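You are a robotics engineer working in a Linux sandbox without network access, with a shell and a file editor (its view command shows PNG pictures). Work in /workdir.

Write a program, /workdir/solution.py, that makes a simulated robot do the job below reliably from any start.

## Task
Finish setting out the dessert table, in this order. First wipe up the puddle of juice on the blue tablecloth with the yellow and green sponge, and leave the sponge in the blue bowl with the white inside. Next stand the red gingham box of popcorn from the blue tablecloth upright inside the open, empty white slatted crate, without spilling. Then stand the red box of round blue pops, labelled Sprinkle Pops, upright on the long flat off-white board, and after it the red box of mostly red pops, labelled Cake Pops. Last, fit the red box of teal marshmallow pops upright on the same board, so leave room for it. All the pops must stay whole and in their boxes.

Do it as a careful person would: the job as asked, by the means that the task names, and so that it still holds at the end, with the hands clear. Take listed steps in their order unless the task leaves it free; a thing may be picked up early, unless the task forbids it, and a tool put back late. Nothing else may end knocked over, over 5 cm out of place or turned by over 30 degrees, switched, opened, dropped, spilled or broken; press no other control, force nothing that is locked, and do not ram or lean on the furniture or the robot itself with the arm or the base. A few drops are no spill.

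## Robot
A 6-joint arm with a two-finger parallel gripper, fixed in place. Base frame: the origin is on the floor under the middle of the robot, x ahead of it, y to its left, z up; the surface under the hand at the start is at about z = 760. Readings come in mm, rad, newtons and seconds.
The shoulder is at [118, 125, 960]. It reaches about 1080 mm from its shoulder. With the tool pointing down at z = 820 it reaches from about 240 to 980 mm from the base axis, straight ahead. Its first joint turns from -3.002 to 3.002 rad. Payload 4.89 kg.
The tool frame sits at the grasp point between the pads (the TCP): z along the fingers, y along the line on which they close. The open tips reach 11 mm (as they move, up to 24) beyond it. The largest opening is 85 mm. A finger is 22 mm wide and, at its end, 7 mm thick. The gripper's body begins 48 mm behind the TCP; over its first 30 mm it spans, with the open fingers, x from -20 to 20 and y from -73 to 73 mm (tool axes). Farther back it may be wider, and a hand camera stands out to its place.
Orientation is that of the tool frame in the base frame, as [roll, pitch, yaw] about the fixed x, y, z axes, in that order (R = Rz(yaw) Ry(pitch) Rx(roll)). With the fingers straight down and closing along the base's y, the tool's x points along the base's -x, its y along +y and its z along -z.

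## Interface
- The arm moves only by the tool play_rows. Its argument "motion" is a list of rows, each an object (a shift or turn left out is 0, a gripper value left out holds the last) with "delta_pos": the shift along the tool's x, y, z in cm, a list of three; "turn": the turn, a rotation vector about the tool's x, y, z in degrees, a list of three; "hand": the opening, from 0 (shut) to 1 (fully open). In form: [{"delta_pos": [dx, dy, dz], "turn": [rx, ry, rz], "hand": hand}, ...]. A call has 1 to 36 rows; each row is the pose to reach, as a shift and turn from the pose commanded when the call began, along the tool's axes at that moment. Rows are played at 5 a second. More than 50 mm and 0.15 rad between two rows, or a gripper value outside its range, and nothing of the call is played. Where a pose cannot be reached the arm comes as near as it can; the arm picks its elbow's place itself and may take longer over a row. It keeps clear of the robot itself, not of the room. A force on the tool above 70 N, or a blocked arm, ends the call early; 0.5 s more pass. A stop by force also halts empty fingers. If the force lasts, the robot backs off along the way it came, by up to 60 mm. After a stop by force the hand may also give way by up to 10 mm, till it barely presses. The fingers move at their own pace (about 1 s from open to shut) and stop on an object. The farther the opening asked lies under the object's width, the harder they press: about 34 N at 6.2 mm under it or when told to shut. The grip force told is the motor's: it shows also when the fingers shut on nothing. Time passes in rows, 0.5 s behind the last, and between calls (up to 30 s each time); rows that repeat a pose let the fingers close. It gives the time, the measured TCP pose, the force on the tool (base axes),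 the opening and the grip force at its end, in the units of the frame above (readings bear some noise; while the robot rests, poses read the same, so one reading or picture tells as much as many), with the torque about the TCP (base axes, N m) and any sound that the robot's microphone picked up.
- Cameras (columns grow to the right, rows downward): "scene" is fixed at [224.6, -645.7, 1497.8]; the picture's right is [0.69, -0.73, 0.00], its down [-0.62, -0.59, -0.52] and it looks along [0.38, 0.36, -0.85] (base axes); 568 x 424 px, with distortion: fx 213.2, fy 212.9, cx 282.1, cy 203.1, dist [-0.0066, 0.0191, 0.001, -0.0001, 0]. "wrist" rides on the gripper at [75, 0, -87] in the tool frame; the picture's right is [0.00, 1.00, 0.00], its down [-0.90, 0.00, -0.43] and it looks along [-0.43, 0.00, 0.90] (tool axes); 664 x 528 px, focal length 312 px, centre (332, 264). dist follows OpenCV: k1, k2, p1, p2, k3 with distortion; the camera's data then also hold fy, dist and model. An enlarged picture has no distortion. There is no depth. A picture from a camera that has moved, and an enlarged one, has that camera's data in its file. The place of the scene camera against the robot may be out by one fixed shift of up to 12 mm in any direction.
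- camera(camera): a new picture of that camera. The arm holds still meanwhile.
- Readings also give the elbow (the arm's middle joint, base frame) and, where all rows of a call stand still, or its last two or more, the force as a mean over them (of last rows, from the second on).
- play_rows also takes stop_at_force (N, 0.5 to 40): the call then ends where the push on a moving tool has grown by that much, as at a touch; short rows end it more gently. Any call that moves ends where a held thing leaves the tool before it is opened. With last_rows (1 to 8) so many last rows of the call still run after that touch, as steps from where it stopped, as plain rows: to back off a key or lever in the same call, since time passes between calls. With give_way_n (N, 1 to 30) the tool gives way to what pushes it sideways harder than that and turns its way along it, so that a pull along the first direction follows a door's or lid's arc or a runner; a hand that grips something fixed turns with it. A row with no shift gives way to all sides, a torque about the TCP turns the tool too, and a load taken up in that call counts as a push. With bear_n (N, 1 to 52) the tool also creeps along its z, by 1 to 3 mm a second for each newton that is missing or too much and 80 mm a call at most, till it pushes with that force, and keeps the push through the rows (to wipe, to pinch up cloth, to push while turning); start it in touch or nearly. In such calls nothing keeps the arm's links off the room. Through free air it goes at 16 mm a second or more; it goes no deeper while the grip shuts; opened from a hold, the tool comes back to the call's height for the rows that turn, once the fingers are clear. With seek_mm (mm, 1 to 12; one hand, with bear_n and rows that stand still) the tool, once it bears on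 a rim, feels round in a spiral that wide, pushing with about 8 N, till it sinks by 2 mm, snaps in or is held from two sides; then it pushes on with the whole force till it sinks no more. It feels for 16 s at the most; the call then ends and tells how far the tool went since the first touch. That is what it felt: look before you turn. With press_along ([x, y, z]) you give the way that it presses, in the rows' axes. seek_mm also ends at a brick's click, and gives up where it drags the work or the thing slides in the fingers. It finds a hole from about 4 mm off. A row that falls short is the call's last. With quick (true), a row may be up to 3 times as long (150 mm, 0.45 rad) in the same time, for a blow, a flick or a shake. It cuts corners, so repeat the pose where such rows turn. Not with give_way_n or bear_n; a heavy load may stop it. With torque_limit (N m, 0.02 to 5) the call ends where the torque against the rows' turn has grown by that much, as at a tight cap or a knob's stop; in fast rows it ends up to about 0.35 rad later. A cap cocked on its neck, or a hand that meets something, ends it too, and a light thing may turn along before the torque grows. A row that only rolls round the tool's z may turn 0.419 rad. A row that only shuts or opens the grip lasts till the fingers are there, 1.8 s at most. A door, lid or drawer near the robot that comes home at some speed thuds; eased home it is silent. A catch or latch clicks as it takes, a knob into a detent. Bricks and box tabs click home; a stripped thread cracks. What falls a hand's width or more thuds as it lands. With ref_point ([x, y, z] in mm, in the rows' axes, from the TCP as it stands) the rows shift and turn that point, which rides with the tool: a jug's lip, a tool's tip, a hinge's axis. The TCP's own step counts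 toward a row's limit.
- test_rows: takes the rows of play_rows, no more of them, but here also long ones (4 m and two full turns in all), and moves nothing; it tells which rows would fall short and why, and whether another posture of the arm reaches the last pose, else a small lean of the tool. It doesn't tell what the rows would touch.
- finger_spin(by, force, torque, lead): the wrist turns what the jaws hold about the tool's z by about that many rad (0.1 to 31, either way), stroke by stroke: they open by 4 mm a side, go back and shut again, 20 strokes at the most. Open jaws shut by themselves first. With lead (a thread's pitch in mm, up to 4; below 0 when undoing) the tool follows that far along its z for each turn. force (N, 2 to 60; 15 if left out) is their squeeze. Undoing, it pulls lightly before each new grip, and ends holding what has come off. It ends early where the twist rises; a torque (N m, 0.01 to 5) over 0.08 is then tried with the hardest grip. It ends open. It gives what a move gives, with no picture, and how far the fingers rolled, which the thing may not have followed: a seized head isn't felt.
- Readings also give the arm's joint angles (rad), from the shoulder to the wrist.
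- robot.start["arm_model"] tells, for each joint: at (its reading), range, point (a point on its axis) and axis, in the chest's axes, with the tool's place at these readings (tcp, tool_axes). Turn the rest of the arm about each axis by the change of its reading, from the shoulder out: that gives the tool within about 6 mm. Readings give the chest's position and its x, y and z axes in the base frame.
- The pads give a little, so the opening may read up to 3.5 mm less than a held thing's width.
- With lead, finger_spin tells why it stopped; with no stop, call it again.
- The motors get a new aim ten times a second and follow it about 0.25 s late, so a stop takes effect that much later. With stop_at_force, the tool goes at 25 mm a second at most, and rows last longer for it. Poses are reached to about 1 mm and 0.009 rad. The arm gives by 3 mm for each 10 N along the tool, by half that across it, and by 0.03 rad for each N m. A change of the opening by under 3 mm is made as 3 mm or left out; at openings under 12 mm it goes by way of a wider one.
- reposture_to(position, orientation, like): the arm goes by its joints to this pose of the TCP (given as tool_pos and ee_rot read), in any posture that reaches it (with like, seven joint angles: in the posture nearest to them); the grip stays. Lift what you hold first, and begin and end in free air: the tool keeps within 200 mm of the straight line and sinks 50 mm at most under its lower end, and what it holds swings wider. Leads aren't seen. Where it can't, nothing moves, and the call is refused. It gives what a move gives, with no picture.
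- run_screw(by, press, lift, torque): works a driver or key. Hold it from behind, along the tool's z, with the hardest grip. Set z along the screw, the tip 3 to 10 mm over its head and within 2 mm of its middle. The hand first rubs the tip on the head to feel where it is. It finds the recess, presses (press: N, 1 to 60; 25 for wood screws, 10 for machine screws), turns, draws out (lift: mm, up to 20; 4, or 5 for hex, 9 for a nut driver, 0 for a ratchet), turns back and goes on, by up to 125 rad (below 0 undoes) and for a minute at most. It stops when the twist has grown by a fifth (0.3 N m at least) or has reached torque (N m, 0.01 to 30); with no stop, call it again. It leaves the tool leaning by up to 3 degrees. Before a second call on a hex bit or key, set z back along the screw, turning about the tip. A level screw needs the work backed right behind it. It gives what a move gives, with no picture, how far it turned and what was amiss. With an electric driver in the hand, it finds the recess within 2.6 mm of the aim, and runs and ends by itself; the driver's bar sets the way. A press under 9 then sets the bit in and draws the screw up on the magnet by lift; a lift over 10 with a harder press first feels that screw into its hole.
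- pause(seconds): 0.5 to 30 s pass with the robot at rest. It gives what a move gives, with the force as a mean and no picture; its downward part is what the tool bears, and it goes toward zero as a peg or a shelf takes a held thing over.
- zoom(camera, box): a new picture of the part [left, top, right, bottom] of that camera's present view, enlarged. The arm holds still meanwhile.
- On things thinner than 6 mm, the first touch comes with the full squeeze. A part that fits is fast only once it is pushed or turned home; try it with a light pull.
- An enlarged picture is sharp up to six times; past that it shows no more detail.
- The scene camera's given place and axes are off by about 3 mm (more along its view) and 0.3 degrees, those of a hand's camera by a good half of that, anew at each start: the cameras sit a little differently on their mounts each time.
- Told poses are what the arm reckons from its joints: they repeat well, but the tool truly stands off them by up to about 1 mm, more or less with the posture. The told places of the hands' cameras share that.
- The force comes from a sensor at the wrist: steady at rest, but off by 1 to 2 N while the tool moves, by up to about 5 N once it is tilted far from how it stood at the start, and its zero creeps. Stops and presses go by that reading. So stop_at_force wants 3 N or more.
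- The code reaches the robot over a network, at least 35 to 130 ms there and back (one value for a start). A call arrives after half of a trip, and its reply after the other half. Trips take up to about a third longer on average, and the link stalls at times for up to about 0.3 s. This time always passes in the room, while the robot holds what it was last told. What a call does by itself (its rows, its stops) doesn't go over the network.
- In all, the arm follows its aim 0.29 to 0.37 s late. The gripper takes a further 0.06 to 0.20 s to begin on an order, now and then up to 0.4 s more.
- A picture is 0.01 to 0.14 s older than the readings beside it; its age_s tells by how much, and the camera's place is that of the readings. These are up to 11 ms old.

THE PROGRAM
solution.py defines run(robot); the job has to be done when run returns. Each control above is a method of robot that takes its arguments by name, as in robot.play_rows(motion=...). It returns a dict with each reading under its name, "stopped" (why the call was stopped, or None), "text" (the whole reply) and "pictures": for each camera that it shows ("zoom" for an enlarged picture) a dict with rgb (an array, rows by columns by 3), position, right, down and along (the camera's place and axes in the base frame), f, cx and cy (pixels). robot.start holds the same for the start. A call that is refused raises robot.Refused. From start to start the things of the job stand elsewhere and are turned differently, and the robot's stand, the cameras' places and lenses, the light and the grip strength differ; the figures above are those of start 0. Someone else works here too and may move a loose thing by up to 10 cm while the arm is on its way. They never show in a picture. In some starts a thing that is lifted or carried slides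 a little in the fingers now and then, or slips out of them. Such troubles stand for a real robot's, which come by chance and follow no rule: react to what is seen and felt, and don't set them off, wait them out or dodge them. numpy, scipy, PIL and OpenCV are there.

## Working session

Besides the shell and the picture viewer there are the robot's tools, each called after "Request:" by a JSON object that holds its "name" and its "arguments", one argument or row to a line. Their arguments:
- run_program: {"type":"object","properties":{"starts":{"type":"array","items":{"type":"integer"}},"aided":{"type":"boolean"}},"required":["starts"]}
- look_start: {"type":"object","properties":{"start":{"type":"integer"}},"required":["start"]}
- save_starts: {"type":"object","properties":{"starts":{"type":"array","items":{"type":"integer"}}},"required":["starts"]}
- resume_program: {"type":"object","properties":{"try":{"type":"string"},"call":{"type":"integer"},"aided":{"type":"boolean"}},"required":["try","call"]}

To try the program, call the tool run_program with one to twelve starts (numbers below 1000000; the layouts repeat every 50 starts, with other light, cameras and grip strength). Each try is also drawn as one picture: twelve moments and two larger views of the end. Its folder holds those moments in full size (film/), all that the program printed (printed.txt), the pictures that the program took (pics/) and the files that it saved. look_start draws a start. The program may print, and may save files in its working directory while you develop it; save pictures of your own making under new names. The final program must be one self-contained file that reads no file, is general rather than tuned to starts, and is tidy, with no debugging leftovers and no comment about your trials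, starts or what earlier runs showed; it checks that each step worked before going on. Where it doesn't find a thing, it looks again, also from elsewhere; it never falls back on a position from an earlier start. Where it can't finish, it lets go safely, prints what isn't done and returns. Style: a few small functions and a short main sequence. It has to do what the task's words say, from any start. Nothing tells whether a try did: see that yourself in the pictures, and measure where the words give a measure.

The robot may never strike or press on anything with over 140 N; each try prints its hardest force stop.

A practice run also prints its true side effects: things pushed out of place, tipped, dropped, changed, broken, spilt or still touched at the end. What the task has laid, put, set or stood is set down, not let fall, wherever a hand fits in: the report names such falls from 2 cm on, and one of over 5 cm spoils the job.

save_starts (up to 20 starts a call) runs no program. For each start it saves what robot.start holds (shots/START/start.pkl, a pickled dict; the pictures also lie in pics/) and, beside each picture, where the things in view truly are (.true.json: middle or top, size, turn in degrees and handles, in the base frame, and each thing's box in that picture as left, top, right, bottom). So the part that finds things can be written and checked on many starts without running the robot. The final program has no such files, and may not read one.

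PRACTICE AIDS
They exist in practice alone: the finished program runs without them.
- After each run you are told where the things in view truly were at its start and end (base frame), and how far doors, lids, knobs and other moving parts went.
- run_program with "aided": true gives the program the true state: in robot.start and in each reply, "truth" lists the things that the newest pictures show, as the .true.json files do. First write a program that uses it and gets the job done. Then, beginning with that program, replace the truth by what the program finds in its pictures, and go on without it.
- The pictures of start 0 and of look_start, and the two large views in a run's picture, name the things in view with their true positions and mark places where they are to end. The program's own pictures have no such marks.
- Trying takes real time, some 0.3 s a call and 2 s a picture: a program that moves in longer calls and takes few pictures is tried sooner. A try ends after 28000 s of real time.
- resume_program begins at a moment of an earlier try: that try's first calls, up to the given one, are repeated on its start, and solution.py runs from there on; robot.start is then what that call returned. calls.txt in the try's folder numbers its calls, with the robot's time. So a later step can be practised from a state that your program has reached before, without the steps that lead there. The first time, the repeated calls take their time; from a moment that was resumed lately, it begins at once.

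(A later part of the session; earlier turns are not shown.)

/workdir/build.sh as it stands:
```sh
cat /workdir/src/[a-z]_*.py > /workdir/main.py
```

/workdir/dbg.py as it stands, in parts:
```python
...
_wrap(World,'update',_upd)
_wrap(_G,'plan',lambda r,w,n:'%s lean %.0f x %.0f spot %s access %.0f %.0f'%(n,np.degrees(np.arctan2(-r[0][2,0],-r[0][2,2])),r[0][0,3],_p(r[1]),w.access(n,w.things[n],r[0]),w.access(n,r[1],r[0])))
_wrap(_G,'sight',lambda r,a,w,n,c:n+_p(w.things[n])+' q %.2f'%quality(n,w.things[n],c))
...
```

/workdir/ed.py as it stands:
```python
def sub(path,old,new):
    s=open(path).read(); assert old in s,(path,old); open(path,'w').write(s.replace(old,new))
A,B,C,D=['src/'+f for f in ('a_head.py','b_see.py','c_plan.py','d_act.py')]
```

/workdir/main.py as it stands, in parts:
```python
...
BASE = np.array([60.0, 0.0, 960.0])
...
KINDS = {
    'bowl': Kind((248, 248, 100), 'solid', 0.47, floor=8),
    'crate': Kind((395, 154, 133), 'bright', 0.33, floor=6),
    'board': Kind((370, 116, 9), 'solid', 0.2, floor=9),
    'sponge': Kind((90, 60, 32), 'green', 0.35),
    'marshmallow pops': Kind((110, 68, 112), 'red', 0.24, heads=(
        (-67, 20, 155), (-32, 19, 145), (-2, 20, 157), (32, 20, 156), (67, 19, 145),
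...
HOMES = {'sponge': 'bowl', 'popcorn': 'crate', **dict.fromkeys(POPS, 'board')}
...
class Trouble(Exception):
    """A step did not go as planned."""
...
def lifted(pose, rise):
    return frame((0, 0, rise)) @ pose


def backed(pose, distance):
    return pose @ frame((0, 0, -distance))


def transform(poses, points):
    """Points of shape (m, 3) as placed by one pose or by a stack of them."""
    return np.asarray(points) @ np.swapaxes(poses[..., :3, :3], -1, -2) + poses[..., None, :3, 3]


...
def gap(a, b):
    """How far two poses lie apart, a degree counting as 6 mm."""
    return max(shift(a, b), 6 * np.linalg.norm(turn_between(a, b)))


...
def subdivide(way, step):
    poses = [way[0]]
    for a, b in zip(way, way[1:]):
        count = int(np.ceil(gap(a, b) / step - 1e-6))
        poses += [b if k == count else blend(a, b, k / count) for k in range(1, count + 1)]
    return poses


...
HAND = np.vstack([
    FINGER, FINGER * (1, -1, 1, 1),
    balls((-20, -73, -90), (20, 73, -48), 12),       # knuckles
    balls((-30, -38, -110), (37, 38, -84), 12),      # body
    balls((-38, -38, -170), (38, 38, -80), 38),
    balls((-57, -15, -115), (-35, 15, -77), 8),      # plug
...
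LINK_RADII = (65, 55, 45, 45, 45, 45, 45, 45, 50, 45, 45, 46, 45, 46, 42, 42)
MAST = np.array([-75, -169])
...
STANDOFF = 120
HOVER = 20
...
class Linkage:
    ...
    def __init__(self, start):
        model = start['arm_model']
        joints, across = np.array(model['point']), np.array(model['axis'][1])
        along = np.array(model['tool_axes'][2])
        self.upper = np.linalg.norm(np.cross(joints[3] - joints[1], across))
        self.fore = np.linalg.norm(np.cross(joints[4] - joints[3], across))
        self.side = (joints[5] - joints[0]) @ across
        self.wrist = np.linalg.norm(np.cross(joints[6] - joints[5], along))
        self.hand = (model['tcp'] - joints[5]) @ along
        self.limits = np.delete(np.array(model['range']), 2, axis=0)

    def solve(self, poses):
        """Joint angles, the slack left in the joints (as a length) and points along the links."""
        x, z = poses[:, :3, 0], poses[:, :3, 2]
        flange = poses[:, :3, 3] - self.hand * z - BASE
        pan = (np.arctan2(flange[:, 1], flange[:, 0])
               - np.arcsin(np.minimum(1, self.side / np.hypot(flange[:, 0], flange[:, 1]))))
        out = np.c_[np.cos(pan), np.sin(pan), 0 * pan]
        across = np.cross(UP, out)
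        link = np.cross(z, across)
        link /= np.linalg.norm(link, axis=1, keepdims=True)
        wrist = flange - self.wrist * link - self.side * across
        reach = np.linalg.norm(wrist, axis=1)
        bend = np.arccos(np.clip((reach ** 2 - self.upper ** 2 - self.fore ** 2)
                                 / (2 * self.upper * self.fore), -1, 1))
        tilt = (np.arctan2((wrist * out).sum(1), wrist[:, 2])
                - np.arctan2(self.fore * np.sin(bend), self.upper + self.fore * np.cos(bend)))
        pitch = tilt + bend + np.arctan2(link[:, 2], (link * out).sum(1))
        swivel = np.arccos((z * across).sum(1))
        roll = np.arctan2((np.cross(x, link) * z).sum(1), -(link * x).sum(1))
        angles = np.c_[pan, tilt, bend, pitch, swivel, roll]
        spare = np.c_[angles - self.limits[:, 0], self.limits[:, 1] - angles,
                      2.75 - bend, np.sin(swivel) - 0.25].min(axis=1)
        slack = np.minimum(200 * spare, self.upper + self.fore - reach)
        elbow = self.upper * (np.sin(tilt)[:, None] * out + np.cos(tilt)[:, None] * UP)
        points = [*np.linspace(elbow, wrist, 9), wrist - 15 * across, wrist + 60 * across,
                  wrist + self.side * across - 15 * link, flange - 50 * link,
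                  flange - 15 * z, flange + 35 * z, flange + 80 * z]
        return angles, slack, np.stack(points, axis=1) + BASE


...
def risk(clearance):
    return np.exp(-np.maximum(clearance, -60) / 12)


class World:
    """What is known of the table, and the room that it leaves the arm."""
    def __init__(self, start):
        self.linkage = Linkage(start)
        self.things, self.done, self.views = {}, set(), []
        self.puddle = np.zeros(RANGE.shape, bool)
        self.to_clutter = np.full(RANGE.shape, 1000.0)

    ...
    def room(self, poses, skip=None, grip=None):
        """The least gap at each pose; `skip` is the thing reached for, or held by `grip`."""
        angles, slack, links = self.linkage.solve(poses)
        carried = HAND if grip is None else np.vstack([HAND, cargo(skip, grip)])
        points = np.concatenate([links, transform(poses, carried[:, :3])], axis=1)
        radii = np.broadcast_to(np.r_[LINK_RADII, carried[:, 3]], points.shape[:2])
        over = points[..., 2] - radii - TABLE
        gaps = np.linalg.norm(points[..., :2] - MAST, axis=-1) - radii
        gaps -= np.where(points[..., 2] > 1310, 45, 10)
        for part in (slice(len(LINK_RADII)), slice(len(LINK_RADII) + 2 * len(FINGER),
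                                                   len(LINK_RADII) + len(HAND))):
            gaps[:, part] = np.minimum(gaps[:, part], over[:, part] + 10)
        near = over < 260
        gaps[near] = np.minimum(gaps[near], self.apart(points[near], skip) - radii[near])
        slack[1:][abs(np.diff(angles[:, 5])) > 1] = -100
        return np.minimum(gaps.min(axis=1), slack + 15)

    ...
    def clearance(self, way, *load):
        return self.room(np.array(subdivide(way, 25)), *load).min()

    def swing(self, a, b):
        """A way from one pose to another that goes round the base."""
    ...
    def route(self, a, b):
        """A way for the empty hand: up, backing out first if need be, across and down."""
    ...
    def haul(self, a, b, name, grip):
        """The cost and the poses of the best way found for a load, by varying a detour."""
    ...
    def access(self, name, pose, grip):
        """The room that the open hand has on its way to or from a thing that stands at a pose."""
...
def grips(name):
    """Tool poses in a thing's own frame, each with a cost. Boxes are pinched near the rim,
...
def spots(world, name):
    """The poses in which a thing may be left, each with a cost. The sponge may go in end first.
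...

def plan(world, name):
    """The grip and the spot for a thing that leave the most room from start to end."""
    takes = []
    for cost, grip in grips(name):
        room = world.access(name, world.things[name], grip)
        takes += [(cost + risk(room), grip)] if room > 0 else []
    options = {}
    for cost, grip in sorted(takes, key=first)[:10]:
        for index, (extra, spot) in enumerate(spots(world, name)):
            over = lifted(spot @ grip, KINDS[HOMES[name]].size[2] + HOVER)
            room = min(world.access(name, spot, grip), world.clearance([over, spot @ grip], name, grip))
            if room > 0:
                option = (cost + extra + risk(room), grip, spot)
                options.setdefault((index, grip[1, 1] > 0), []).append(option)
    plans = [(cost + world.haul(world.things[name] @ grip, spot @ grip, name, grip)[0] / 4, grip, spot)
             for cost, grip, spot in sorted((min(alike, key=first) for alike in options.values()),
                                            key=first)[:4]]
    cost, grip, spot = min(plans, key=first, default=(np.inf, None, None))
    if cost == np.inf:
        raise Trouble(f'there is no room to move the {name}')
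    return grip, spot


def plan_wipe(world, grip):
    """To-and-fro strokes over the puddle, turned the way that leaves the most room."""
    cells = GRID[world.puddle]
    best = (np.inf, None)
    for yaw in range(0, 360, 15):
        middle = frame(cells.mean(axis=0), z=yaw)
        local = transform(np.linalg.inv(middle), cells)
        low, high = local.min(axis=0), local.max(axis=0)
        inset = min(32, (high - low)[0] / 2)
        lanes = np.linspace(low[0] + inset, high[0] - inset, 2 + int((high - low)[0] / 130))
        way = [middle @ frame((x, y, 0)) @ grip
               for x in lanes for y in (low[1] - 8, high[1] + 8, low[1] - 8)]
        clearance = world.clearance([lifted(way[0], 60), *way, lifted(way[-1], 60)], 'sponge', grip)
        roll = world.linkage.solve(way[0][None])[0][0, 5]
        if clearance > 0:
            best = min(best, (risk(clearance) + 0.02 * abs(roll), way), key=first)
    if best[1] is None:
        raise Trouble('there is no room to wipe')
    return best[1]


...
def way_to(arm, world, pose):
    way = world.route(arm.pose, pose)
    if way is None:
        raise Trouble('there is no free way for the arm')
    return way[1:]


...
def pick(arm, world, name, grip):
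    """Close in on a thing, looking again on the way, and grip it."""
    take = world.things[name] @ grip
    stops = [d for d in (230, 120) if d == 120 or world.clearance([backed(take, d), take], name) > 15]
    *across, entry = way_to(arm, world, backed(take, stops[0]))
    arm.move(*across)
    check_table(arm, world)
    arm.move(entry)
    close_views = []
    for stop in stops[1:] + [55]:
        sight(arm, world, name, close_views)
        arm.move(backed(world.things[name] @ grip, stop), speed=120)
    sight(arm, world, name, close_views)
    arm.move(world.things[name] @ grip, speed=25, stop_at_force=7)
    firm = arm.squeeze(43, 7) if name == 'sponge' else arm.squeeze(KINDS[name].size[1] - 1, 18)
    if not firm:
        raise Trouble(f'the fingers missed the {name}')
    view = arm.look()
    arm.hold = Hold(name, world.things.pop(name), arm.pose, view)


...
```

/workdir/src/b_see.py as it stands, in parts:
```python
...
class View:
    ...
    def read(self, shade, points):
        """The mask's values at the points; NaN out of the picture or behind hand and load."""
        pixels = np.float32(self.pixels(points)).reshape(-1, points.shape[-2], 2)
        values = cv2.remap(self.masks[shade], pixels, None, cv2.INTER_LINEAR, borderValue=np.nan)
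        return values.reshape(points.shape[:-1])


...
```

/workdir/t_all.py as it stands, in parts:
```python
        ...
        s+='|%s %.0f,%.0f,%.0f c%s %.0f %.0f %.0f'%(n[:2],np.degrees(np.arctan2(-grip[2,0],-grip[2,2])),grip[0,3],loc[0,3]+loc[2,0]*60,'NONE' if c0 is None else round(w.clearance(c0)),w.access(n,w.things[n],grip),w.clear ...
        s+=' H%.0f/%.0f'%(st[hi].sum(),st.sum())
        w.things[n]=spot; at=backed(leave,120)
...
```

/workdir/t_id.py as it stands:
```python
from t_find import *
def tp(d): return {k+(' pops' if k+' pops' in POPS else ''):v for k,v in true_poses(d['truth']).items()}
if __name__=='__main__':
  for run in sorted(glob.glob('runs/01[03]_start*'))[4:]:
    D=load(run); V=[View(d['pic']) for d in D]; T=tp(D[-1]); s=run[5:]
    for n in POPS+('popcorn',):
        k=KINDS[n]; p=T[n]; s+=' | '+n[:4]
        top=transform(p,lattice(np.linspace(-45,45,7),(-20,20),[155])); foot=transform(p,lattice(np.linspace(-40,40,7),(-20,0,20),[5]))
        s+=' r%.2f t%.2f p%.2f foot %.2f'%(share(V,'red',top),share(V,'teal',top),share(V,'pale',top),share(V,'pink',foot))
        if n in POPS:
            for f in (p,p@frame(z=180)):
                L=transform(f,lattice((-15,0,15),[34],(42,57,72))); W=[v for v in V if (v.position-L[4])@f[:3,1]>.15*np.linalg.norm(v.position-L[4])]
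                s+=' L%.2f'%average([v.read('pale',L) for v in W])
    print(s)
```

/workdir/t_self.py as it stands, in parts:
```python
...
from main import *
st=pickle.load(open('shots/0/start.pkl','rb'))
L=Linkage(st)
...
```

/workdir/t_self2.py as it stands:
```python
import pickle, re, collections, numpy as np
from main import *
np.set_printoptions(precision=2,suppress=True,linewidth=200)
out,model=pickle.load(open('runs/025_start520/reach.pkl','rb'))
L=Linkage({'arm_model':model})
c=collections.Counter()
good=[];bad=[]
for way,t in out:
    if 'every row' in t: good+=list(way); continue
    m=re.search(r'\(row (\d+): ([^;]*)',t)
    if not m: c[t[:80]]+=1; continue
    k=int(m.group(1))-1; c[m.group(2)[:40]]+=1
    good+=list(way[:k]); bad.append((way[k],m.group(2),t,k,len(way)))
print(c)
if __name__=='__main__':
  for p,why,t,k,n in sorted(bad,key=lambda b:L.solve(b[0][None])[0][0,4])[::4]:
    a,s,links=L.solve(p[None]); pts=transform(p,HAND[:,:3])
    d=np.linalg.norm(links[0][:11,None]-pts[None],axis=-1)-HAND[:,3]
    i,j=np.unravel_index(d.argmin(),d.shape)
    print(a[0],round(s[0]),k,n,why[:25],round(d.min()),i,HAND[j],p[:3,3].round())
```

```bash
cd /workdir && sed -i 's/025_start520/026_start520/' t_self2.py && cat > t_self3.py <<'EOF'
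from t_self2 import *
G=np.array(good); B=np.array([b[0] for b in bad if 'meet' in b[1]])
def feats(P):
    a,s,links=L.solve(P); pts=transform(P,HAND[:,:3])
    return a,s,links,pts
aG,sG,lG,pG=feats(G); aB,sB,lB,pB=feats(B)
hi=aB[:,4]>2.3
print(len(G),len(B),hi.sum(),'good with swivel>2.5',(aG[:,4]>2.5).sum(), 'min bad swivel',np.sort(aB[hi,4])[:5])
sel=aG[:,4]>2.3
def dist(a,l,p,t,u):
    across=np.c_[-np.sin(a[:,0]),np.cos(a[:,0]),0*a[:,0]]
    fore=(l[:,7]-l[:,8])/49
    c=l[:,8]+t*across+u*fore
    return (np.linalg.norm(p-c[:,None],axis=-1)-HAND[:,3]).min(1)
for t in (-60,-45,-30,-15,0):
  for u in (0,20,40,60):
    b=dist(aB[hi],lB[hi],pB[hi],t,u); g=dist(aG[sel],lG[sel],pG[sel],t,u)
    thr=b.max(); print(t,u,'thr %.0f'%thr,'lost',(g<thr).sum(),end=' | ')
  print()
for a,p,l,pt in zip(aB[~hi],B[~hi],lB[~hi],pB[~hi]):
    r=np.linalg.norm(pt[:,:2]-BASE[:2],axis=1)-HAND[:,3]; j=r.argmin()
    rl=np.linalg.norm(l[8:,:2]-BASE[:2],axis=1)
    print(a,p[:3,3].round(),'hand r %.0f z %.0f'%(r[j],pt[j,2]),'link r %.0f'%rl.min(),'slack %.0f'%L.solve(p[None])[1][0])
print([ (b[1][:8],round(L.solve(b[0][None])[1][0])) for b in bad if 'meet' not in b[1]])
EOF
python t_self3.py | cut -c1-600
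```

```text
Counter({"the arm would meet the robot's body": 202, 'joint 6 at its end (1 is at the shoulder': 14, 'joint 3 at its end (1 is at the shoulder': 5, "the arm can't take that pose from this p": 3, 'joint 4 at its end (1 is at the shoulder': 1, 'joint 3, 6 at its end (1 is at the shoul': 1})
30864 202 188 good with swivel>2.5 1407 min bad swivel [2.55 2.55 2.55 2.56 2.56]
-60 0 thr 84 lost 738 | -60 20 thr 98 lost 723 | -60 40 thr 115 lost 985 | -60 60 thr 134 lost 1263 | 
-45 0 thr 78 lost 654 | -45 20 thr 92 lost 662 | -45 40 thr 111 lost 1025 | -45 60 thr 131 lost 1312 | 
-30 0 thr 73 lost 596 | -30 20 thr 89 lost 674 | -30 40 thr 109 lost 1114 | -30 60 thr 129 lost 1382 | 
-15 0 thr 72 lost 580 | -15 20 thr 89 lost 816 | -15 40 thr 109 lost 1246 | -15 60 thr 128 lost 1478 | 
0 0 thr 73 lost 609 | 0 20 thr 90 lost 988 | 0 40 thr 110 lost 1366 | 0 60 thr 130 lost 1591 | 
[-1.95 -0.52  2.82  2.18  0.62 -1.72] [ 307. -273.  915.] hand r 243 z 991 link r 80 slack -15
[-1.5  -0.27  2.39  0.82  0.94 -2.98] [ 340.  -37. 1016.] hand r 187 z 1024 link r 220 slack 15
[-1.86 -0.24  2.14  1.65  0.54 -1.86] [ 290. -419. 1100.] hand r 375 z 1132 link r 269 slack 54
[-1.91 -1.09  2.57  0.29  0.64 -2.83] [ 397.  -32. 1047.] hand r 185 z 1076 link r 14 slack 37
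[-2.4  -0.86  2.79  1.41  0.69 -2.21] [ 234. -275.  917.] hand r 202 z 990 link r 46 slack -7
[-0.77 -0.3   2.82  2.55  0.69 -1.54] [431.  87. 896.] hand r 261 z 980 link r 102 slack -14
[-1.97 -0.52  2.52  0.68  0.82 -2.96] [ 336. -117. 1025.] hand r 190 z 1032 link r 145 slack 18
[-1.49  0.08  2.78  3.34  0.45 -1.05] [ 434. -250.  960.] hand r 306 z 1011 link r 142 slack -6
[-0.27  0.49  2.8   4.45  0.62 -0.35] [447. 238. 981.] hand r 290 z 1012 link r 142 slack -10
[-0.87  0.11  2.8   3.84  0.78 -0.49] [508. -57. 978.] hand r 296 z 1034 link r 135 slack -11
[-2.81 -0.92  2.33  0.49  0.76 -2.64] [ 182. -286. 1100.] hand r 182 z 1155 link r 50 slack 31
[-1.28 -1.15  2.61  0.92  0.59 -2.19] [ 387.   76. 1012.] hand r 194 z 1075 link r 2 slack 29
[-2.17 -1.07  2.63  0.99  0.64 -2.24] [ 317. -206.  993.] hand r 194 z 1060 link r 19 slack 24
[-2.17 -0.65  2.3   1.28  0.63 -2.01] [ 232. -332. 1100.] hand r 264 z 1172 link r 133 slack 67
[('joint 6 ', -14), ('joint 6 ', -13), ('joint 3 ', -14), ('joint 6 ', -11), ('joint 6 ', -8), ('joint 6 ', -12), ('joint 6 ', -12), ('joint 6 ', -11), ('the arm ', -8), ('joint 3 ', -10), ('joint 6 ', -12), ('joint 6 ', -12), ('joint 6 ', -11), ('joint 6 ', -12), ('joint 3 ', -10), ('joint 4 ', -7), ('joint 6 ', -11), ('joint 6 ', -13), ('the arm ', 37), ('joint 3 ', -14), ('the arm ', 70), ('joint 6 ', -11), ('joint 3,', -14), ('joint 3 ', -7)]
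```

```bash
cd /workdir && cat >> t_self3.py <<'EOF'
import cv2
im=np.full((700,1300,3),255,np.uint8)
def P(a): return (int((a[5]+3.2)*200),int(690-(a[4]-2.3)*900))
for a in aG[sel]: cv2.circle(im,P(a),2,(0,160,0),-1)
for a in aB[hi]: cv2.circle(im,P(a),3,(0,0,255),-1)
for s in np.arange(2.3,3.05,0.1): cv2.putText(im,'%.1f'%s,(0,int(690-(s-2.3)*900)),0,0.5,(0,0,0))
for r in range(-3,4): cv2.putText(im,'%d'%r,(int((r+3.2)*200),698),0,0.5,(0,0,0))
cv2.imwrite('v/a.png',im)
EOF
python t_self3.py >/dev/null; sed -i "s/        s+=' H%.0f/        s+=' sw%.2f sl%.0f'%(w.linkage.solve(np.array(subdivide(way,25)+[backed(take,120),backed(leave,120)]))[0][:,4].max(),w.linkage.solve(np.array(subdivide(way,25)+[backed(take,120),backed(leave,120)]))[1].min())\n&/" t_all.py; nproc; (for k in 0 1 2 3; do python t_all.py $(seq $k 4 49) > all$k.txt 2>&1 & done; wait); cat all[0-3].txt | sort -n | sed -E 's/ c[0-9NOE-]+ [0-9-]+ [0-9-]+ [0-9-]+//g; s/ H[0-9]+\/[0-9]+//g' | cut -c1-200
```

```text
2
0|sp 0,0,0 sw1.57 sl26|po 45,-31,-0 sw2.36 sl76|sp 45,-32,-118 sw1.50 sl91|ca 55,-34,118 sw1.81 sl65|ma 75,-34,-0 sw1.67 sl2 50s
1|sp 0,0,0 sw1.57 sl37|po 45,31,-0 sw2.36 sl50|sp 45,-32,-118 sw1.50 sl91|ca 55,-34,118 sw1.79 sl65|ma 75,-34,-0 sw1.67 sl2 49s
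2|sp 0,0,0 sw1.57 sl55|po 35,31,-0 sw2.15 sl56|sp 45,-32,-118 sw1.50 sl91|ca 55,-34,118 sw1.81 sl65|ma 75,-34,-0 sw1.67 sl2 43s
3|sp 0,0,0 sw1.57 sl55|po 25,-5,-0 sw2.01 sl2|sp 45,-32,-118 sw1.55 sl92|ca 50,-34,118 sw1.83 sl79|ma 75,-34,0 sw1.76 sl2 52s
4|sp 0,0,0 sw1.57 sl76|po 35,-31,-0 sw1.60 sl8|sp 45,-32,-118 sw1.51 sl91|ca 55,-34,118 sw1.79 sl65|ma 75,-34,-0 sw1.66 sl2 50s
5|sp 0,0,-0 sw1.57 sl47|po 25,-5,-0 sw2.01 sl2|sp 45,-32,-118 sw1.55 sl92|ca 50,-34,118 sw1.83 sl79|ma 75,-34,0 sw1.76 sl2 50s
6|sp -10,0,0 sw1.75 sl96|po 35,-31,-90 sw1.51 sl-7|sp 45,-32,-118 sw1.46 sl91|ca 55,-34,118 sw1.73 sl65|ma 75,-34,-0 sw1.57 sl2 38s
7|sp 0,0,0 sw1.57 sl40|po 35,-31,-0 sw2.18 sl8|sp 45,-32,-118 sw1.51 sl91|ca 55,-34,118 sw1.79 sl65|ma 75,-34,-0 sw1.66 sl2 48s
8|sp 0,0,0 sw1.57 sl31|po 35,31,-0 sw2.03 sl45|sp 45,-32,-118 sw1.45 sl91|ca 55,-34,118 sw1.74 sl65|ma 75,-34,0 sw1.57 sl2 40s
9|sp 0,18,0 sw1.57 sl26|po 35,-31,-0 sw2.18 sl56|sp 45,-32,-118 sw1.50 sl91|ca 55,-34,118 sw1.81 sl65|ma 75,-34,-0 sw1.67 sl2 38s
10|sp -10,0,0 sw1.67 sl40|po 25,31,-0 sw1.98 sl17|sp 45,-32,-118 sw1.50 sl91|ca 55,-34,118 sw1.81 sl65|ma 75,-34,-0 sw1.67 sl2 41s
11|sp 0,0,0 sw1.57 sl36|po 25,31,-0 sw2.01 sl17|sp 45,-32,-118 sw1.50 sl91|ca 55,-34,118 sw1.81 sl65|ma 75,-34,-0 sw1.67 sl2 43s
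12|sp 0,0,0 sw1.57 sl48|po 35,-31,-0 sw2.18 sl8|sp 45,-32,-118 sw1.51 sl91|ca 55,-34,118 sw1.79 sl65|ma 75,-34,-0 sw1.66 sl2 43s
13|sp 0,0,0 sw1.57 sl35|po 25,-5,-0 sw1.99 sl2|sp 45,-32,-118 sw1.55 sl92|ca 50,-34,118 sw1.83 sl79|ma 75,-34,0 sw1.76 sl2 45s
14|sp 0,0,-0 sw1.57 sl52|po 45,-31,-0 sw2.36 sl88|sp 45,-32,-118 sw1.50 sl91|ca 55,-34,118 sw1.81 sl65|ma 75,-34,-0 sw1.67 sl2 44s
15|sp 20,0,21 sw1.84 sl121|po 35,31,-90 sw1.66 sl22|sp 45,-32,-118 sw1.51 sl91|ca 55,-34,118 sw1.79 sl65|ma 75,-34,-0 sw1.66 sl2 43s
16|sp 0,0,0 sw1.57 sl30|po 25,-31,-0 sw2.01 sl17|sp 45,-32,-118 sw1.50 sl91|ca 55,-34,118 sw1.81 sl65|ma 75,-34,-0 sw1.67 sl2 50s
17|sp 0,0,0 sw1.57 sl40|po 25,5,-0 sw1.99 sl-8|sp 45,-32,-118 sw1.50 sl91|ca 55,-34,118 sw1.81 sl65|ma 75,-34,-0 sw1.67 sl2 44s
18|sp -20,0,0 sw1.51 sl18|po 25,-5,0 sw1.96 sl23|sp 45,-32,-118 sw1.60 sl91|ca 50,-34,118 sw1.87 sl79|ma 75,-34,0 sw1.82 sl2 48s
19|sp 0,0,0 sw1.57 sl59|po 45,-31,-0 sw2.36 sl88|sp 45,-32,-118 sw1.50 sl91|ca 55,-34,118 sw1.81 sl65|ma 75,-34,-0 sw1.67 sl2 48s
20|sp -20,0,0 sw1.92 sl21|po 35,31,-0 sw2.10 sl45|sp 45,-32,-118 sw1.45 sl91|ca 55,-34,118 sw1.74 sl65|ma 75,-34,0 sw1.57 sl2 42s
21|sp 0,0,0 sw1.57 sl58|po 25,31,-0 sw2.01 sl18|sp 45,-32,-118 sw1.50 sl91|ca 55,-34,118 sw1.81 sl65|ma 75,-34,-0 sw1.67 sl2 48s
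22|sp 0,0,0 sw1.57 sl65|po 45,31,-0 sw2.36 sl40|sp 45,-32,-118 sw1.51 sl91|ca 55,-34,118 sw1.79 sl65|ma 75,-34,-0 sw1.66 sl2 44s
23|sp 0,0,-0 sw1.57 sl23|po 35,-31,-0 sw2.05 sl56|sp 45,-32,-118 sw1.50 sl91|ca 55,-34,118 sw1.79 sl65|ma 75,-34,-0 sw1.67 sl2 42s
24|sp -10,0,0 sw1.73 sl63|po 35,31,0 sw1.81 sl14|sp 45,-32,-118 sw1.55 sl85|ca 50,-34,118 sw1.81 sl68|ma 75,-34,-0 sw1.74 sl2 49s
25|sp 0,0,-0 sw1.57 sl56|po 25,31,-0 sw2.01 sl17|sp 45,-32,-118 sw1.50 sl91|ca 55,-34,118 sw1.81 sl65|ma 75,-34,-0 sw1.67 sl2 46s
26|sp 0,0,0 sw1.57 sl55|po 45,31,-0 sw2.28 sl77|sp 45,-32,-118 sw1.45 sl91|ca 55,-34,118 sw1.74 sl65|ma 75,-34,0 sw1.57 sl2 51s
27|sp 20,18,21 sw1.71 sl77|po 35,31,-0 sw1.92 sl19|sp 45,-32,-118 sw1.45 sl91|ca 55,-34,118 sw1.74 sl65|ma 75,-34,0 sw1.57 sl2 42s
28|sp 20,0,21 sw1.92 sl138|po 25,31,-0 sw2.01 sl17|sp 45,-32,-118 sw1.50 sl91|ca 55,-34,118 sw1.79 sl65|ma 75,-34,-0 sw1.67 sl2 45s
29|sp 0,0,0 sw1.57 sl80|po 35,31,0 sw2.18 sl17|sp 45,-32,-118 sw1.55 sl85|ca 50,-34,118 sw1.81 sl68|ma 75,-34,-0 sw1.74 sl2 48s
30|sp 0,0,0 sw1.57 sl49|po 35,31,-0 sw1.60 sl45|sp 45,-32,-118 sw1.45 sl91|ca 55,-34,118 sw1.74 sl65|ma 75,-34,0 sw1.57 sl2 45s
31|sp -10,0,0 sw1.66 sl35|po 25,-31,-0 sw1.66 sl6|sp 45,-32,-118 sw1.45 sl91|ca 55,-34,118 sw1.74 sl65|ma 75,-34,0 sw1.57 sl2 45s
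32|sp 0,0,0 sw1.57 sl66|po 35,31,0 sw2.18 sl17|sp 45,-32,-118 sw1.55 sl85|ca 50,-34,118 sw1.81 sl68|ma 75,-34,-0 sw1.74 sl2 43s
33|sp 0,0,0 sw1.57 sl55|po 35,-31,-0 sw2.18 sl55|sp 45,-32,-118 sw1.50 sl91|ca 55,-34,118 sw1.81 sl65|ma 75,-34,-0 sw1.67 sl2 44s
34|sp -30,0,-21 sw1.72 sl143|po 25,5,-0 sw2.01 sl2|sp 45,-32,-118 sw1.55 sl92|ca 50,-34,118 sw1.83 sl79|ma 75,-34,0 sw1.76 sl2 36s
35|sp 0,0,0 sw1.57 sl22|po 25,-31,-0 sw2.01 sl17|sp 45,-32,-118 sw1.50 sl91|ca 55,-34,118 sw1.81 sl65|ma 75,-34,-0 sw1.67 sl2 51s
36|sp 0,0,0 sw1.57 sl44|po 25,-31,-0 sw2.01 sl6|sp 45,-32,-118 sw1.45 sl91|ca 55,-34,118 sw1.74 sl65|ma 75,-34,0 sw1.57 sl2 50s
37|sp 0,0,0 sw1.57 sl49|po 35,-31,0 sw2.04 sl17|sp 45,-32,-118 sw1.55 sl85|ca 50,-34,118 sw1.81 sl68|ma 75,-34,-0 sw1.74 sl2 47s
38|sp 0,0,-0 sw1.57 sl44|po 25,31,-0 sw2.01 sl17|sp 45,-32,-118 sw1.50 sl91|ca 55,-34,118 sw1.79 sl65|ma 75,-34,-0 sw1.67 sl2 43s
39|sp 0,0,0 sw1.57 sl127|po 45,31,-0 sw2.36 sl88|sp 45,-32,-118 sw1.50 sl91|ca 55,-34,118 sw1.81 sl65|ma 75,-34,-0 sw1.67 sl2 44s
40|sp 0,0,0 sw1.57 sl38|po 25,-5,-0 sw2.01 sl2|sp 45,-32,-118 sw1.55 sl92|ca 50,-34,118 sw1.83 sl79|ma 75,-34,0 sw1.76 sl2 49s
41|sp 0,0,0 sw1.57 sl24|po 25,31,-0 sw2.01 sl6|sp 45,-32,-118 sw1.45 sl91|ca 55,-34,118 sw1.74 sl65|ma 75,-34,0 sw1.57 sl2 49s
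42|sp 0,0,0 sw1.57 sl22|po 45,-31,-0 sw2.36 sl78|sp 45,-32,-118 sw1.45 sl91|ca 55,-34,118 sw1.74 sl65|ma 75,-34,0 sw1.57 sl2 46s
43|sp 0,0,0 sw1.57 sl53|po 25,5,-0 sw2.00 sl2|sp 45,-32,-118 sw1.55 sl92|ca 50,-34,118 sw1.83 sl79|ma 75,-34,0 sw1.76 sl2 46s
44|sp 0,0,0 sw1.57 sl31|po 25,-5,0 sw1.63 sl8|sp 45,-32,-118 sw1.61 sl91|ca 50,-34,118 sw1.87 sl79|ma 75,-34,0 sw1.84 sl2 35s
45|sp 0,0,0 sw1.57 sl39|po 45,31,-0 sw2.36 sl4|sp 45,-32,-118 sw1.46 sl91|ca 55,-34,118 sw1.73 sl65|ma 75,-34,-0 sw1.57 sl2 40s
46|sp 0,0,0 sw1.57 sl56|po 25,5,-0 sw2.01 sl2|sp 45,-32,-118 sw1.55 sl92|ca 50,-34,118 sw1.83 sl79|ma 75,-34,0 sw1.76 sl2 45s
47|sp 0,0,0 sw1.57 sl58|po 35,-31,-0 sw2.18 sl45|sp 45,-32,-118 sw1.45 sl91|ca 55,-34,118 sw1.74 sl65|ma 75,-34,0 sw1.57 sl2 40s
48|sp 0,0,-0 sw1.57 sl34|po 25,-5,-0 sw1.61 sl2|sp 45,-32,-118 sw1.55 sl92|ca 50,-34,118 sw1.83 sl79|ma 75,-34,0 sw1.76 sl2 24s
49|sp 0,0,0 sw1.57 sl50|po 35,-31,-0 sw1.92 sl55|sp 45,-32,-118 sw1.50 sl91|ca 55,-34,118 sw1.81 sl65|ma 75,-34,-0 sw1.67 sl2 24s
```

View /workdir/v/a.png

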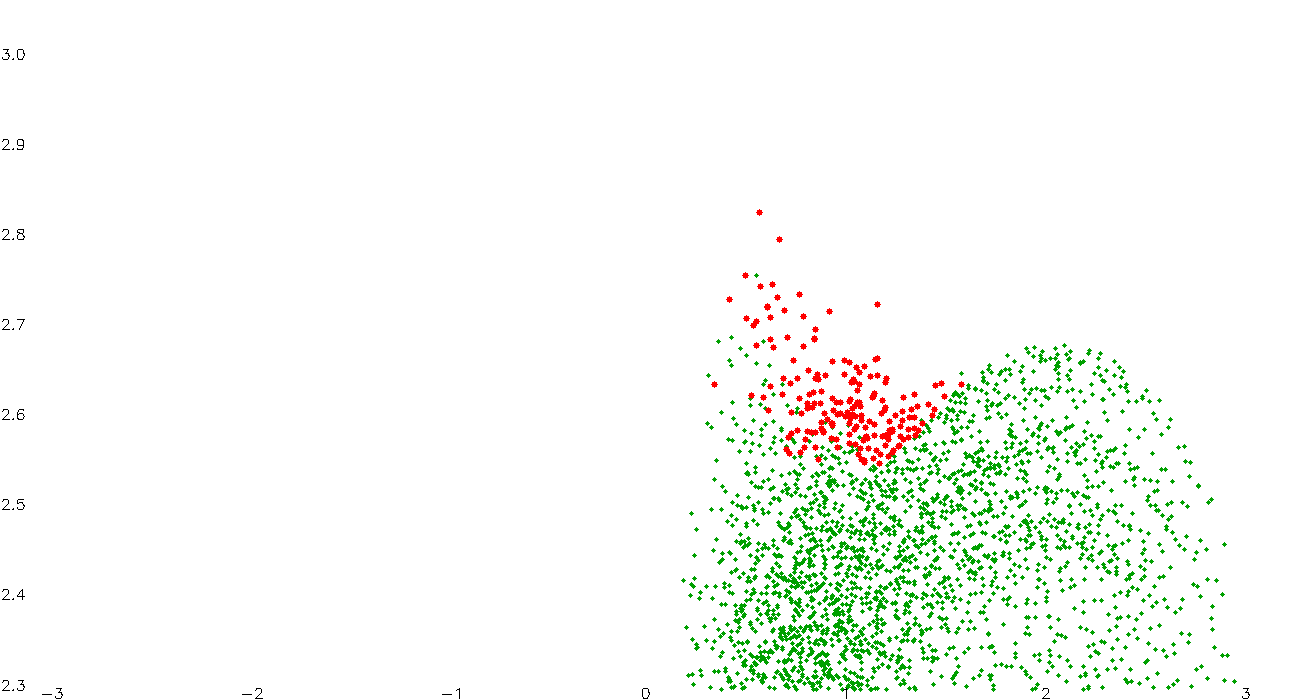

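```bash
cd /workdir && grep -n "^plan\|TROUBLE\|^update" runs/023_start526/log.txt | cut -c1-330 | head -12; ls runs/023_start526 | grep "^w" | head -4; cat > t_526.py <<'EOF'
import pickle, sys, glob, numpy as np
from main import *
np.set_printoptions(precision=2,suppress=True,linewidth=200)
def load(run,k=1):
    w=World(pickle.load(open('shots/0/start.pkl','rb')))
    f=sorted(glob.glob(run+'/w*.pkl'))[k]
    w.things,w.puddle,w.to_clutter=pickle.load(open(f,'rb'))
    at=pickle.load(open(f.replace('/w','/d'),'rb'))['pose']
    return w,at
if __name__=='__main__':
    w,at=load('runs/023_start526'); n='marshmallow pops'
    grip,spot=plan(w,n); take=w.things[n]@grip
    for d in (0,55,120,230):
        p=backed(take,d)
        print(d,[round(w.room(lifted(p,z)[None],n if d<100 else None)[0]) for z in range(0,300,25)], w.linkage.solve(p[None])[0][0], w.route(at,p) is not None)
        print('   slack',[round(w.linkage.solve(lifted(p,z)[None])[1][0]) for z in range(0,300,25)])
    b=backed(take,120)
    for z in (1140,1080,1020,960):
        way=np.array(subdivide([at,*w.swing(at,lifted(b,max(0,z-b[2,3]))),b],25)); r=w.room(way); k=r.argmin()
        a,s,l=w.linkage.solve(way); print(z,k,len(way),round(r[k]),way[k][:3,3],a[k],s[k])
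EOF
python t_526.py
```

```text
12:update bowl(646 28 760 0.0)0.88 crat(543 -866 760 23.7)0.67 boar(805 -549 760 45.0)0.50 spon(110 -377 760 88.3)0.84 popc(83 -579 760 45.3)0.39 spri(577 -436 760 44.3)0.50 cake(671 -274 760 44.0)0.51 mars(365 -437 760 44.7)0.59 puddle 8160
13:plan sponge lean 0 x 0 spot (646 28 768 30.0) access 36 29
74:plan popcorn lean 45 x 31 spot (543 -866 766 113.7) access 37 29
116:plan sprinkle pops lean 45 x -32 spot (722 -633 769 -45.0) access 32 14
165:plan cake pops lean 55 x -34 spot (889 -466 769 -45.0) access 31 44
218:plan marshmallow pops lean 75 x -34 spot (805 -549 769 -45.0) access 26 18
240:TROUBLE in carry the marshmallow pops slid in the fingers
260:update bowl(646 28 760 0.0)0.69 crat(543 -866 760 23.7)0.49 boar(805 -549 760 45.0)0.24 spon(647 28 768 30.0)0.72 popc(543 -866 766 113.7)0.08 spri(720 -635 769 -46.4)0.53 cake(889 -468 769 -44.6)0.48 mars(480 -403 760 31.7)0.49 puddle 0
261:plan marshmallow pops lean 75 x -34 spot (805 -549 769 -45.0) access 18 18
262:TROUBLE in pick there is no free way for the arm
276:update bowl(646 28 760 0.0)0.65 crat(543 -866 760 23.7)0.46 boar(805 -549 760 45.0)0.24 spon(647 28 768 30.0)0.63 popc(543 -866 766 113.7)0.08 spri(720 -635 769 -46.4)0.48 cake(889 -468 769 -44.6)0.58 mars(481 -402 760 29.3)0.49 puddle 0
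277:plan marshmallow pops lean 75 x -34 spot (805 -549 769 -45.0) access 12 18
w009.pkl
w077.pkl
w086.pkl
w095.pkl
0 [36, 61, 57, 51, 47, 44, 43, 42, 42, 43, 44, 45] [-1.47  0.64  1.79  1.41  0.51 -2.65] False
   slack [48, 48, 48, 48, 48, 48, 48, 48, 48, 48, 48, 48]
55 [51, 47, 41, 36, 33, 31, 29, 29, 29, 30, 30, 31] [-1.55  0.64  1.73  1.28  0.59 -2.73] True
   slack [61, 61, 61, 61, 61, 61, 61, 61, 61, 61, 61, 61]
120 [54, 52, 25, 21, 18, 16, 14, 14, 13, 14, 14, 14] [-1.64  0.65  1.63  1.14  0.67 -2.79] True
   slack [52, 52, 52, 52, 52, 52, 52, 52, 52, 52, 52, 52]
230 [52, 50, 44, 40, 36, -2, -4, -6, -7, -8, -8, -8] [-1.77  0.71  1.42  0.94  0.79 -2.87] False
   slack [37, 37, 37, 37, 37, 37, 37, 37, 37, 37, 37, 37]
1140 74 84 13 [ 352.81 -481.79 1094.19] [-1.64  0.43  1.4   0.69  0.67 -2.79] 52.12657760117479
1080 71 81 13 [ 353.39 -484.29 1081.67] [-1.65  0.39  1.48  0.8   0.63 -2.72] 66.45914369810396
1020 70 79 11 [ 353.97 -486.8  1025.01] [-1.66  0.4   1.62  1.03  0.59 -2.64] 61.431913983048126
960 69 76 9 [ 354.54 -489.31  970.02] [-1.67  0.42  1.75  1.27  0.56 -2.55] 55.91892388960624
```

```bash
cd /workdir && cat > t_self4.py <<'EOF'
from t_self2 import *
G=np.array(good); B=np.array([b[0] for b in bad if 'meet' in b[1] or "can't" in b[1]])
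print(np.array(model['point']).round(0), np.array(model['axis']).round(2))
def f(P):
    a,s,l=L.solve(P); pts=np.concatenate([l[:,11:],transform(P,HAND[:,:3])],1); rad=np.r_[LINK_RADII[11:],HAND[:,3]]
    ac=np.c_[-np.sin(a[:,0]),np.cos(a[:,0]),0*a[:,0]]
    sh=BASE+138*ac; u=(l[:,0]-BASE)/L.upper
    t=((pts-sh[:,None])*u[:,None]).sum(-1).clip(0,L.upper)
    d=(np.linalg.norm(pts-sh[:,None]-t[...,None]*u[:,None],axis=-1)-rad).min(1)
    col=(np.linalg.norm(pts-np.c_[BASE[0]+0*pts[...,:1],0*pts[...,:1],pts[...,2:].clip(max=1000)],axis=-1)-rad).min(1)
    m=(np.linalg.norm(l[...,:2]-MAST,axis=-1)-LINK_RADII)
    return a,s,d,col,m.min(1),m.argmin(1)
aG,sG,dG,cG,mG,_=f(G); aB,sB,dB,cB,mB,k=f(B)
for i in np.where(aB[:,4]<2.3)[0]: print(aB[i],'sl %.0f upper %.0f col %.0f mast %.0f'%(sB[i],dB[i],cB[i],mB[i]),k[i])
print('good upper',np.sort(dG)[:12],'\ncol',np.sort(cG)[:12],'\nmast',np.sort(mG)[:12],'\nbend',np.sort(aG[:,2])[-10:],'\nswivel',np.sort(aG[:,4])[:10],'\nslack',np.sort(sG)[:10])
EOF
python t_self4.py
```

```text
Counter({"the arm would meet the robot's body": 202, 'joint 6 at its end (1 is at the shoulder': 14, 'joint 3 at its end (1 is at the shoulder': 5, "the arm can't take that pose from this p": 3, 'joint 4 at its end (1 is at the shoulder': 1, 'joint 3, 6 at its end (1 is at the shoul': 1})
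[[  60.    0.    0.]
 [ 174.   78.    0.]
 [ 174.   78.    0.]
 [  28.   59.  420.]
 [ 250. -262.  380.]
 [ 354. -190.  380.]
 [ 411. -272.  280.]] [[ 0.    0.    1.  ]
 [ 0.82  0.57  0.  ]
 [ 0.    0.    0.  ]
 [ 0.82  0.57  0.  ]
 [-0.82 -0.57  0.  ]
 [-0.57  0.82 -0.  ]
 [ 0.   -0.   -1.  ]]
[-1.95 -0.52  2.82  2.18  0.62 -1.72] sl -15 upper 64 col 118 mast 91 9
[-1.5  -0.27  2.39  0.82  0.94 -2.98] sl 15 upper 86 col 189 mast 101 9
[-1.86 -0.24  2.14  1.65  0.54 -1.86] sl 54 upper 271 col 335 mast 39 7
[-1.91 -1.09  2.57  0.29  0.64 -2.83] sl 37 upper 81 col 125 mast 153 8
[-2.4  -0.86  2.79  1.41  0.69 -2.21] sl -7 upper 87 col 129 mast 71 13
[-0.77 -0.3   2.82  2.55  0.69 -1.54] sl -14 upper 63 col 121 mast 170 5
[-3.01 -1.35  2.41  0.31  0.45 -2.36] sl -8 upper 113 col 172 mast 109 13
[-1.97 -0.52  2.52  0.68  0.82 -2.96] sl 18 upper 67 col 182 mast 32 9
[-1.49  0.08  2.78  3.34  0.45 -1.05] sl -6 upper 79 col 140 mast 89 9
[-0.27  0.49  2.8   4.45  0.62 -0.35] sl -10 upper 70 col 145 mast 247 9
[-0.87  0.11  2.8   3.84  0.78 -0.49] sl -11 upper 76 col 138 mast 147 0
[-2.81 -0.92  2.33  0.49  0.76 -2.64] sl 31 upper 121 col 211 mast 19 13
[-1.28 -1.15  2.61  0.92  0.59 -2.19] sl 29 upper 86 col 158 mast 158 9
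[-2.64 -1.21  2.3   0.04  1.06 -2.87] sl 37 upper 68 col 191 mast 146 13
[-1.23 -1.31  2.27  0.47  0.76 -2.21] sl 70 upper 115 col 192 mast 213 9
[-2.17 -1.07  2.63  0.99  0.64 -2.24] sl 24 upper 88 col 158 mast 129 13
[-2.17 -0.65  2.3   1.28  0.63 -2.01] sl 67 upper 227 col 281 mast 34 8
good upper [77.3  82.16 82.74 83.31 83.49 83.53 83.65 86.18 86.51 86.84 87.7  88.12] 
col [130.48 131.06 138.52 138.57 141.82 141.88 142.24 142.48 144.66 144.66 145.41 145.62] 
mast [24.53 24.53 24.53 24.53 24.53 24.53 26.43 27.24 27.58 27.58 27.58 27.58] 
bend [2.76 2.76 2.77 2.77 2.77 2.77 2.78 2.78 2.79 2.8 ] 
swivel [0.19 0.19 0.19 0.19 0.19 0.19 0.19 0.19 0.19 0.19] 
slack [-12.87 -12.87 -12.87 -12.87 -12.87 -12.87 -12.87 -12.87 -12.87 -11.46]
```

```bash
cd /workdir && mkdir -p old && cp -r src old/src_023 && python - <<'EOF'
from ed import *
sub(C,'''        spare = np.c_[angles - self.limits[:, 0], self.limits[:, 1] - angles,
                      2.75 - bend, np.sin(swivel) - 0.25].min(axis=1)
        slack = np.minimum(200 * spare, self.upper + self.fore - reach)
''','''        spare = np.minimum(angles - self.limits[:, 0], self.limits[:, 1] - angles).min(axis=1)
        slack = np.min([200 * spare, self.upper + self.fore - reach, (wrist * out).sum(1) - 140], axis=0)
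''')
sub(C,'''        self.limits = np.delete(np.array(model['range']), 2, axis=0)
''','''        self.limits = np.delete(np.array(model['range']), 2, axis=0)
        self.limits[2, 1] = 2.76            # folded further, the arm meets itself
        self.limits[4] = (0.22, 2.52)       # from the wrist's singularity to where the hand meets it
''')
sub(C,"return np.minimum(gaps.min(axis=1), slack + 15)","return np.minimum(gaps.min(axis=1), slack + 15 * (slack > 0))")
sub(C,"        self.things, self.done, self.views = {}, set(), []\n","        self.things, self.done, self.views, self.tried = {}, set(), [], []\n")
s=open(C).read()
i=s.index('def plan(world, name):'); j=s.index('def plan_wipe')
s=s[:i]+'''def choices(world, name):
    """Grips with spots that leave room at both ends, each with a cost: first the best of each
    spot and end, then the second best, and so on. A grip costs more each time it is tried."""
    takes = []
    for cost, grip in grips(name):
        room = world.access(name, world.things[name], grip)
        cost += 0.2 * sum(gap(world.things[name] @ grip, take) < 25 for take in world.tried)
        takes += [(cost + risk(room), grip)] if room > 0 else []
    alike = {}
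    for cost, grip in sorted(takes, key=first)[:10]:
        for index, (extra, spot) in enumerate(spots(world, name)):
            over = lifted(spot @ grip, KINDS[HOMES[name]].size[2] + HOVER)
            room = min(world.access(name, spot, grip), world.clearance([over, spot @ grip], name, grip))
            if room > 0:
                alike.setdefault((index, grip[1, 1] > 0), []).append((cost + extra + risk(room), grip, spot))
    ranked = [((rank, choice[0]), choice) for group in alike.values()
              for rank, choice in enumerate(sorted(group, key=first))]
    return [choice for _, choice in sorted(ranked, key=first)]


def plan(world, name, hand):
    """The grip and the spot for a thing that leave the most room from start to end."""
    best = (np.inf, None, None)
    for count, (cost, grip, spot) in enumerate(choices(world, name)[:16], 1):
        take = world.things[name] @ grip
        if cost < best[0] and world.route(hand, backed(take, STANDOFF)):
            cost += world.haul(take, spot @ grip, name, grip)[0] / 4
            best = min(best, (cost, grip, spot), key=first)
        if count >= 4 and best[0] < np.inf:
            break
    if best[0] == np.inf:
        raise Trouble(f'there is no room to move the {name}')
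    return best[1:]


'''+s[j:]
open(C,'w').write(s)
sub(D,'''    stops = [d for d in (230, 120) if d == 120 or world.clearance([backed(take, d), take], name) > 15]
    *across, entry = way_to(arm, world, backed(take, stops[0]))
''','''    world.tried.append(take)
    far = backed(take, 230)
    roomy = world.clearance([far, take], name) > 15 and world.route(arm.pose, far)
    *across, entry = way_to(arm, world, far if roomy else backed(take, STANDOFF))
''')
sub(D,"    for stop in stops[1:] + [55]:\n","    for stop in (STANDOFF, 55) if roomy else (55,):\n")
sub(D,"plan(world, name)\n    pick","plan(world, name, arm.pose)\n    pick")
sub('dbg.py',"lambda r,w,n:'%s lean","lambda r,w,n,h:'%s lean")
sub('t_all.py',"plan(w,n)","plan(w,n,at)")
EOF
sh build.sh; mkdir -p old/all && cp all[0-3].txt old/all/; rm all[0-3].txt; (for k in 0 1; do OMP_NUM_THREADS=1 python t_all.py $(seq $k 2 49) > all$k.txt 2>&1 & done; wait); f(){ cat $@ | sort -n | sed -E 's/ c[0-9NOE-]+ [0-9-]+ [0-9-]+ [0-9-]+//g; s/ H[0-9]+\/[0-9]+//g; s/ sw[0-9.]+ sl[0-9-]+//g; s/ [0-9]+s$//; s/-0\b/0/g'; }; diff <(f old/all/*) <(f all[01].txt) | grep '^[<>]'; grep -c FAIL all[01].txt; cat all[01].txt | grep -o '[0-9]*s$' | sort -n | tail -1
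```

```text
< 5|sp 0,0,0|po 25,-5,0|sp 45,-32,-118|ca 50,-34,118|ma 75,-34,0
> 5|sp 0,0,0|po 45,-31,0|sp 45,-32,-118|ca 50,-34,118|ma 75,-34,0
< 15|sp 20,0,21|po 35,31,-90|sp 45,-32,-118|ca 55,-34,118|ma 75,-34,0
> 15|sp 20,0,21 | FAIL popcorn|sp 45,-32,-118|ca 55,-34,118|ma 75,-34,0
< 17|sp 0,0,0|po 25,5,0|sp 45,-32,-118|ca 55,-34,118|ma 75,-34,0
> 17|sp 0,0,0|po 25,31,0|sp 45,-32,-118|ca 55,-34,118|ma 75,-34,0
< 24|sp -10,0,0|po 35,31,0|sp 45,-32,-118|ca 50,-34,118|ma 75,-34,0
> 24|sp -10,0,0 | FAIL popcorn|sp 45,-32,-118|ca 50,-34,118|ma 75,-34,0
< 27|sp 20,18,21|po 35,31,0|sp 45,-32,-118|ca 55,-34,118|ma 75,-34,0
> 27|sp 20,18,21|po 25,31,0|sp 45,-32,-118|ca 55,-34,118|ma 75,-34,0
< 31|sp -10,0,0|po 25,-31,0|sp 45,-32,-118|ca 55,-34,118|ma 75,-34,0
> 31|sp 0,0,0|po 25,-31,0|sp 45,-32,-118|ca 55,-34,118|ma 75,-34,0
< 34|sp -30,0,-21|po 25,5,0|sp 45,-32,-118|ca 50,-34,118|ma 75,-34,0
> 34|sp -30,0,-21|po 35,31,0|sp 45,-32,-118|ca 50,-34,118|ma 75,-34,0
< 40|sp 0,0,0|po 25,-5,0|sp 45,-32,-118|ca 50,-34,118|ma 75,-34,0
> 40|sp 0,0,0|po 45,-31,0|sp 45,-32,-118|ca 50,-34,118|ma 75,-34,0
all0.txt:1
all1.txt:1
28s
```

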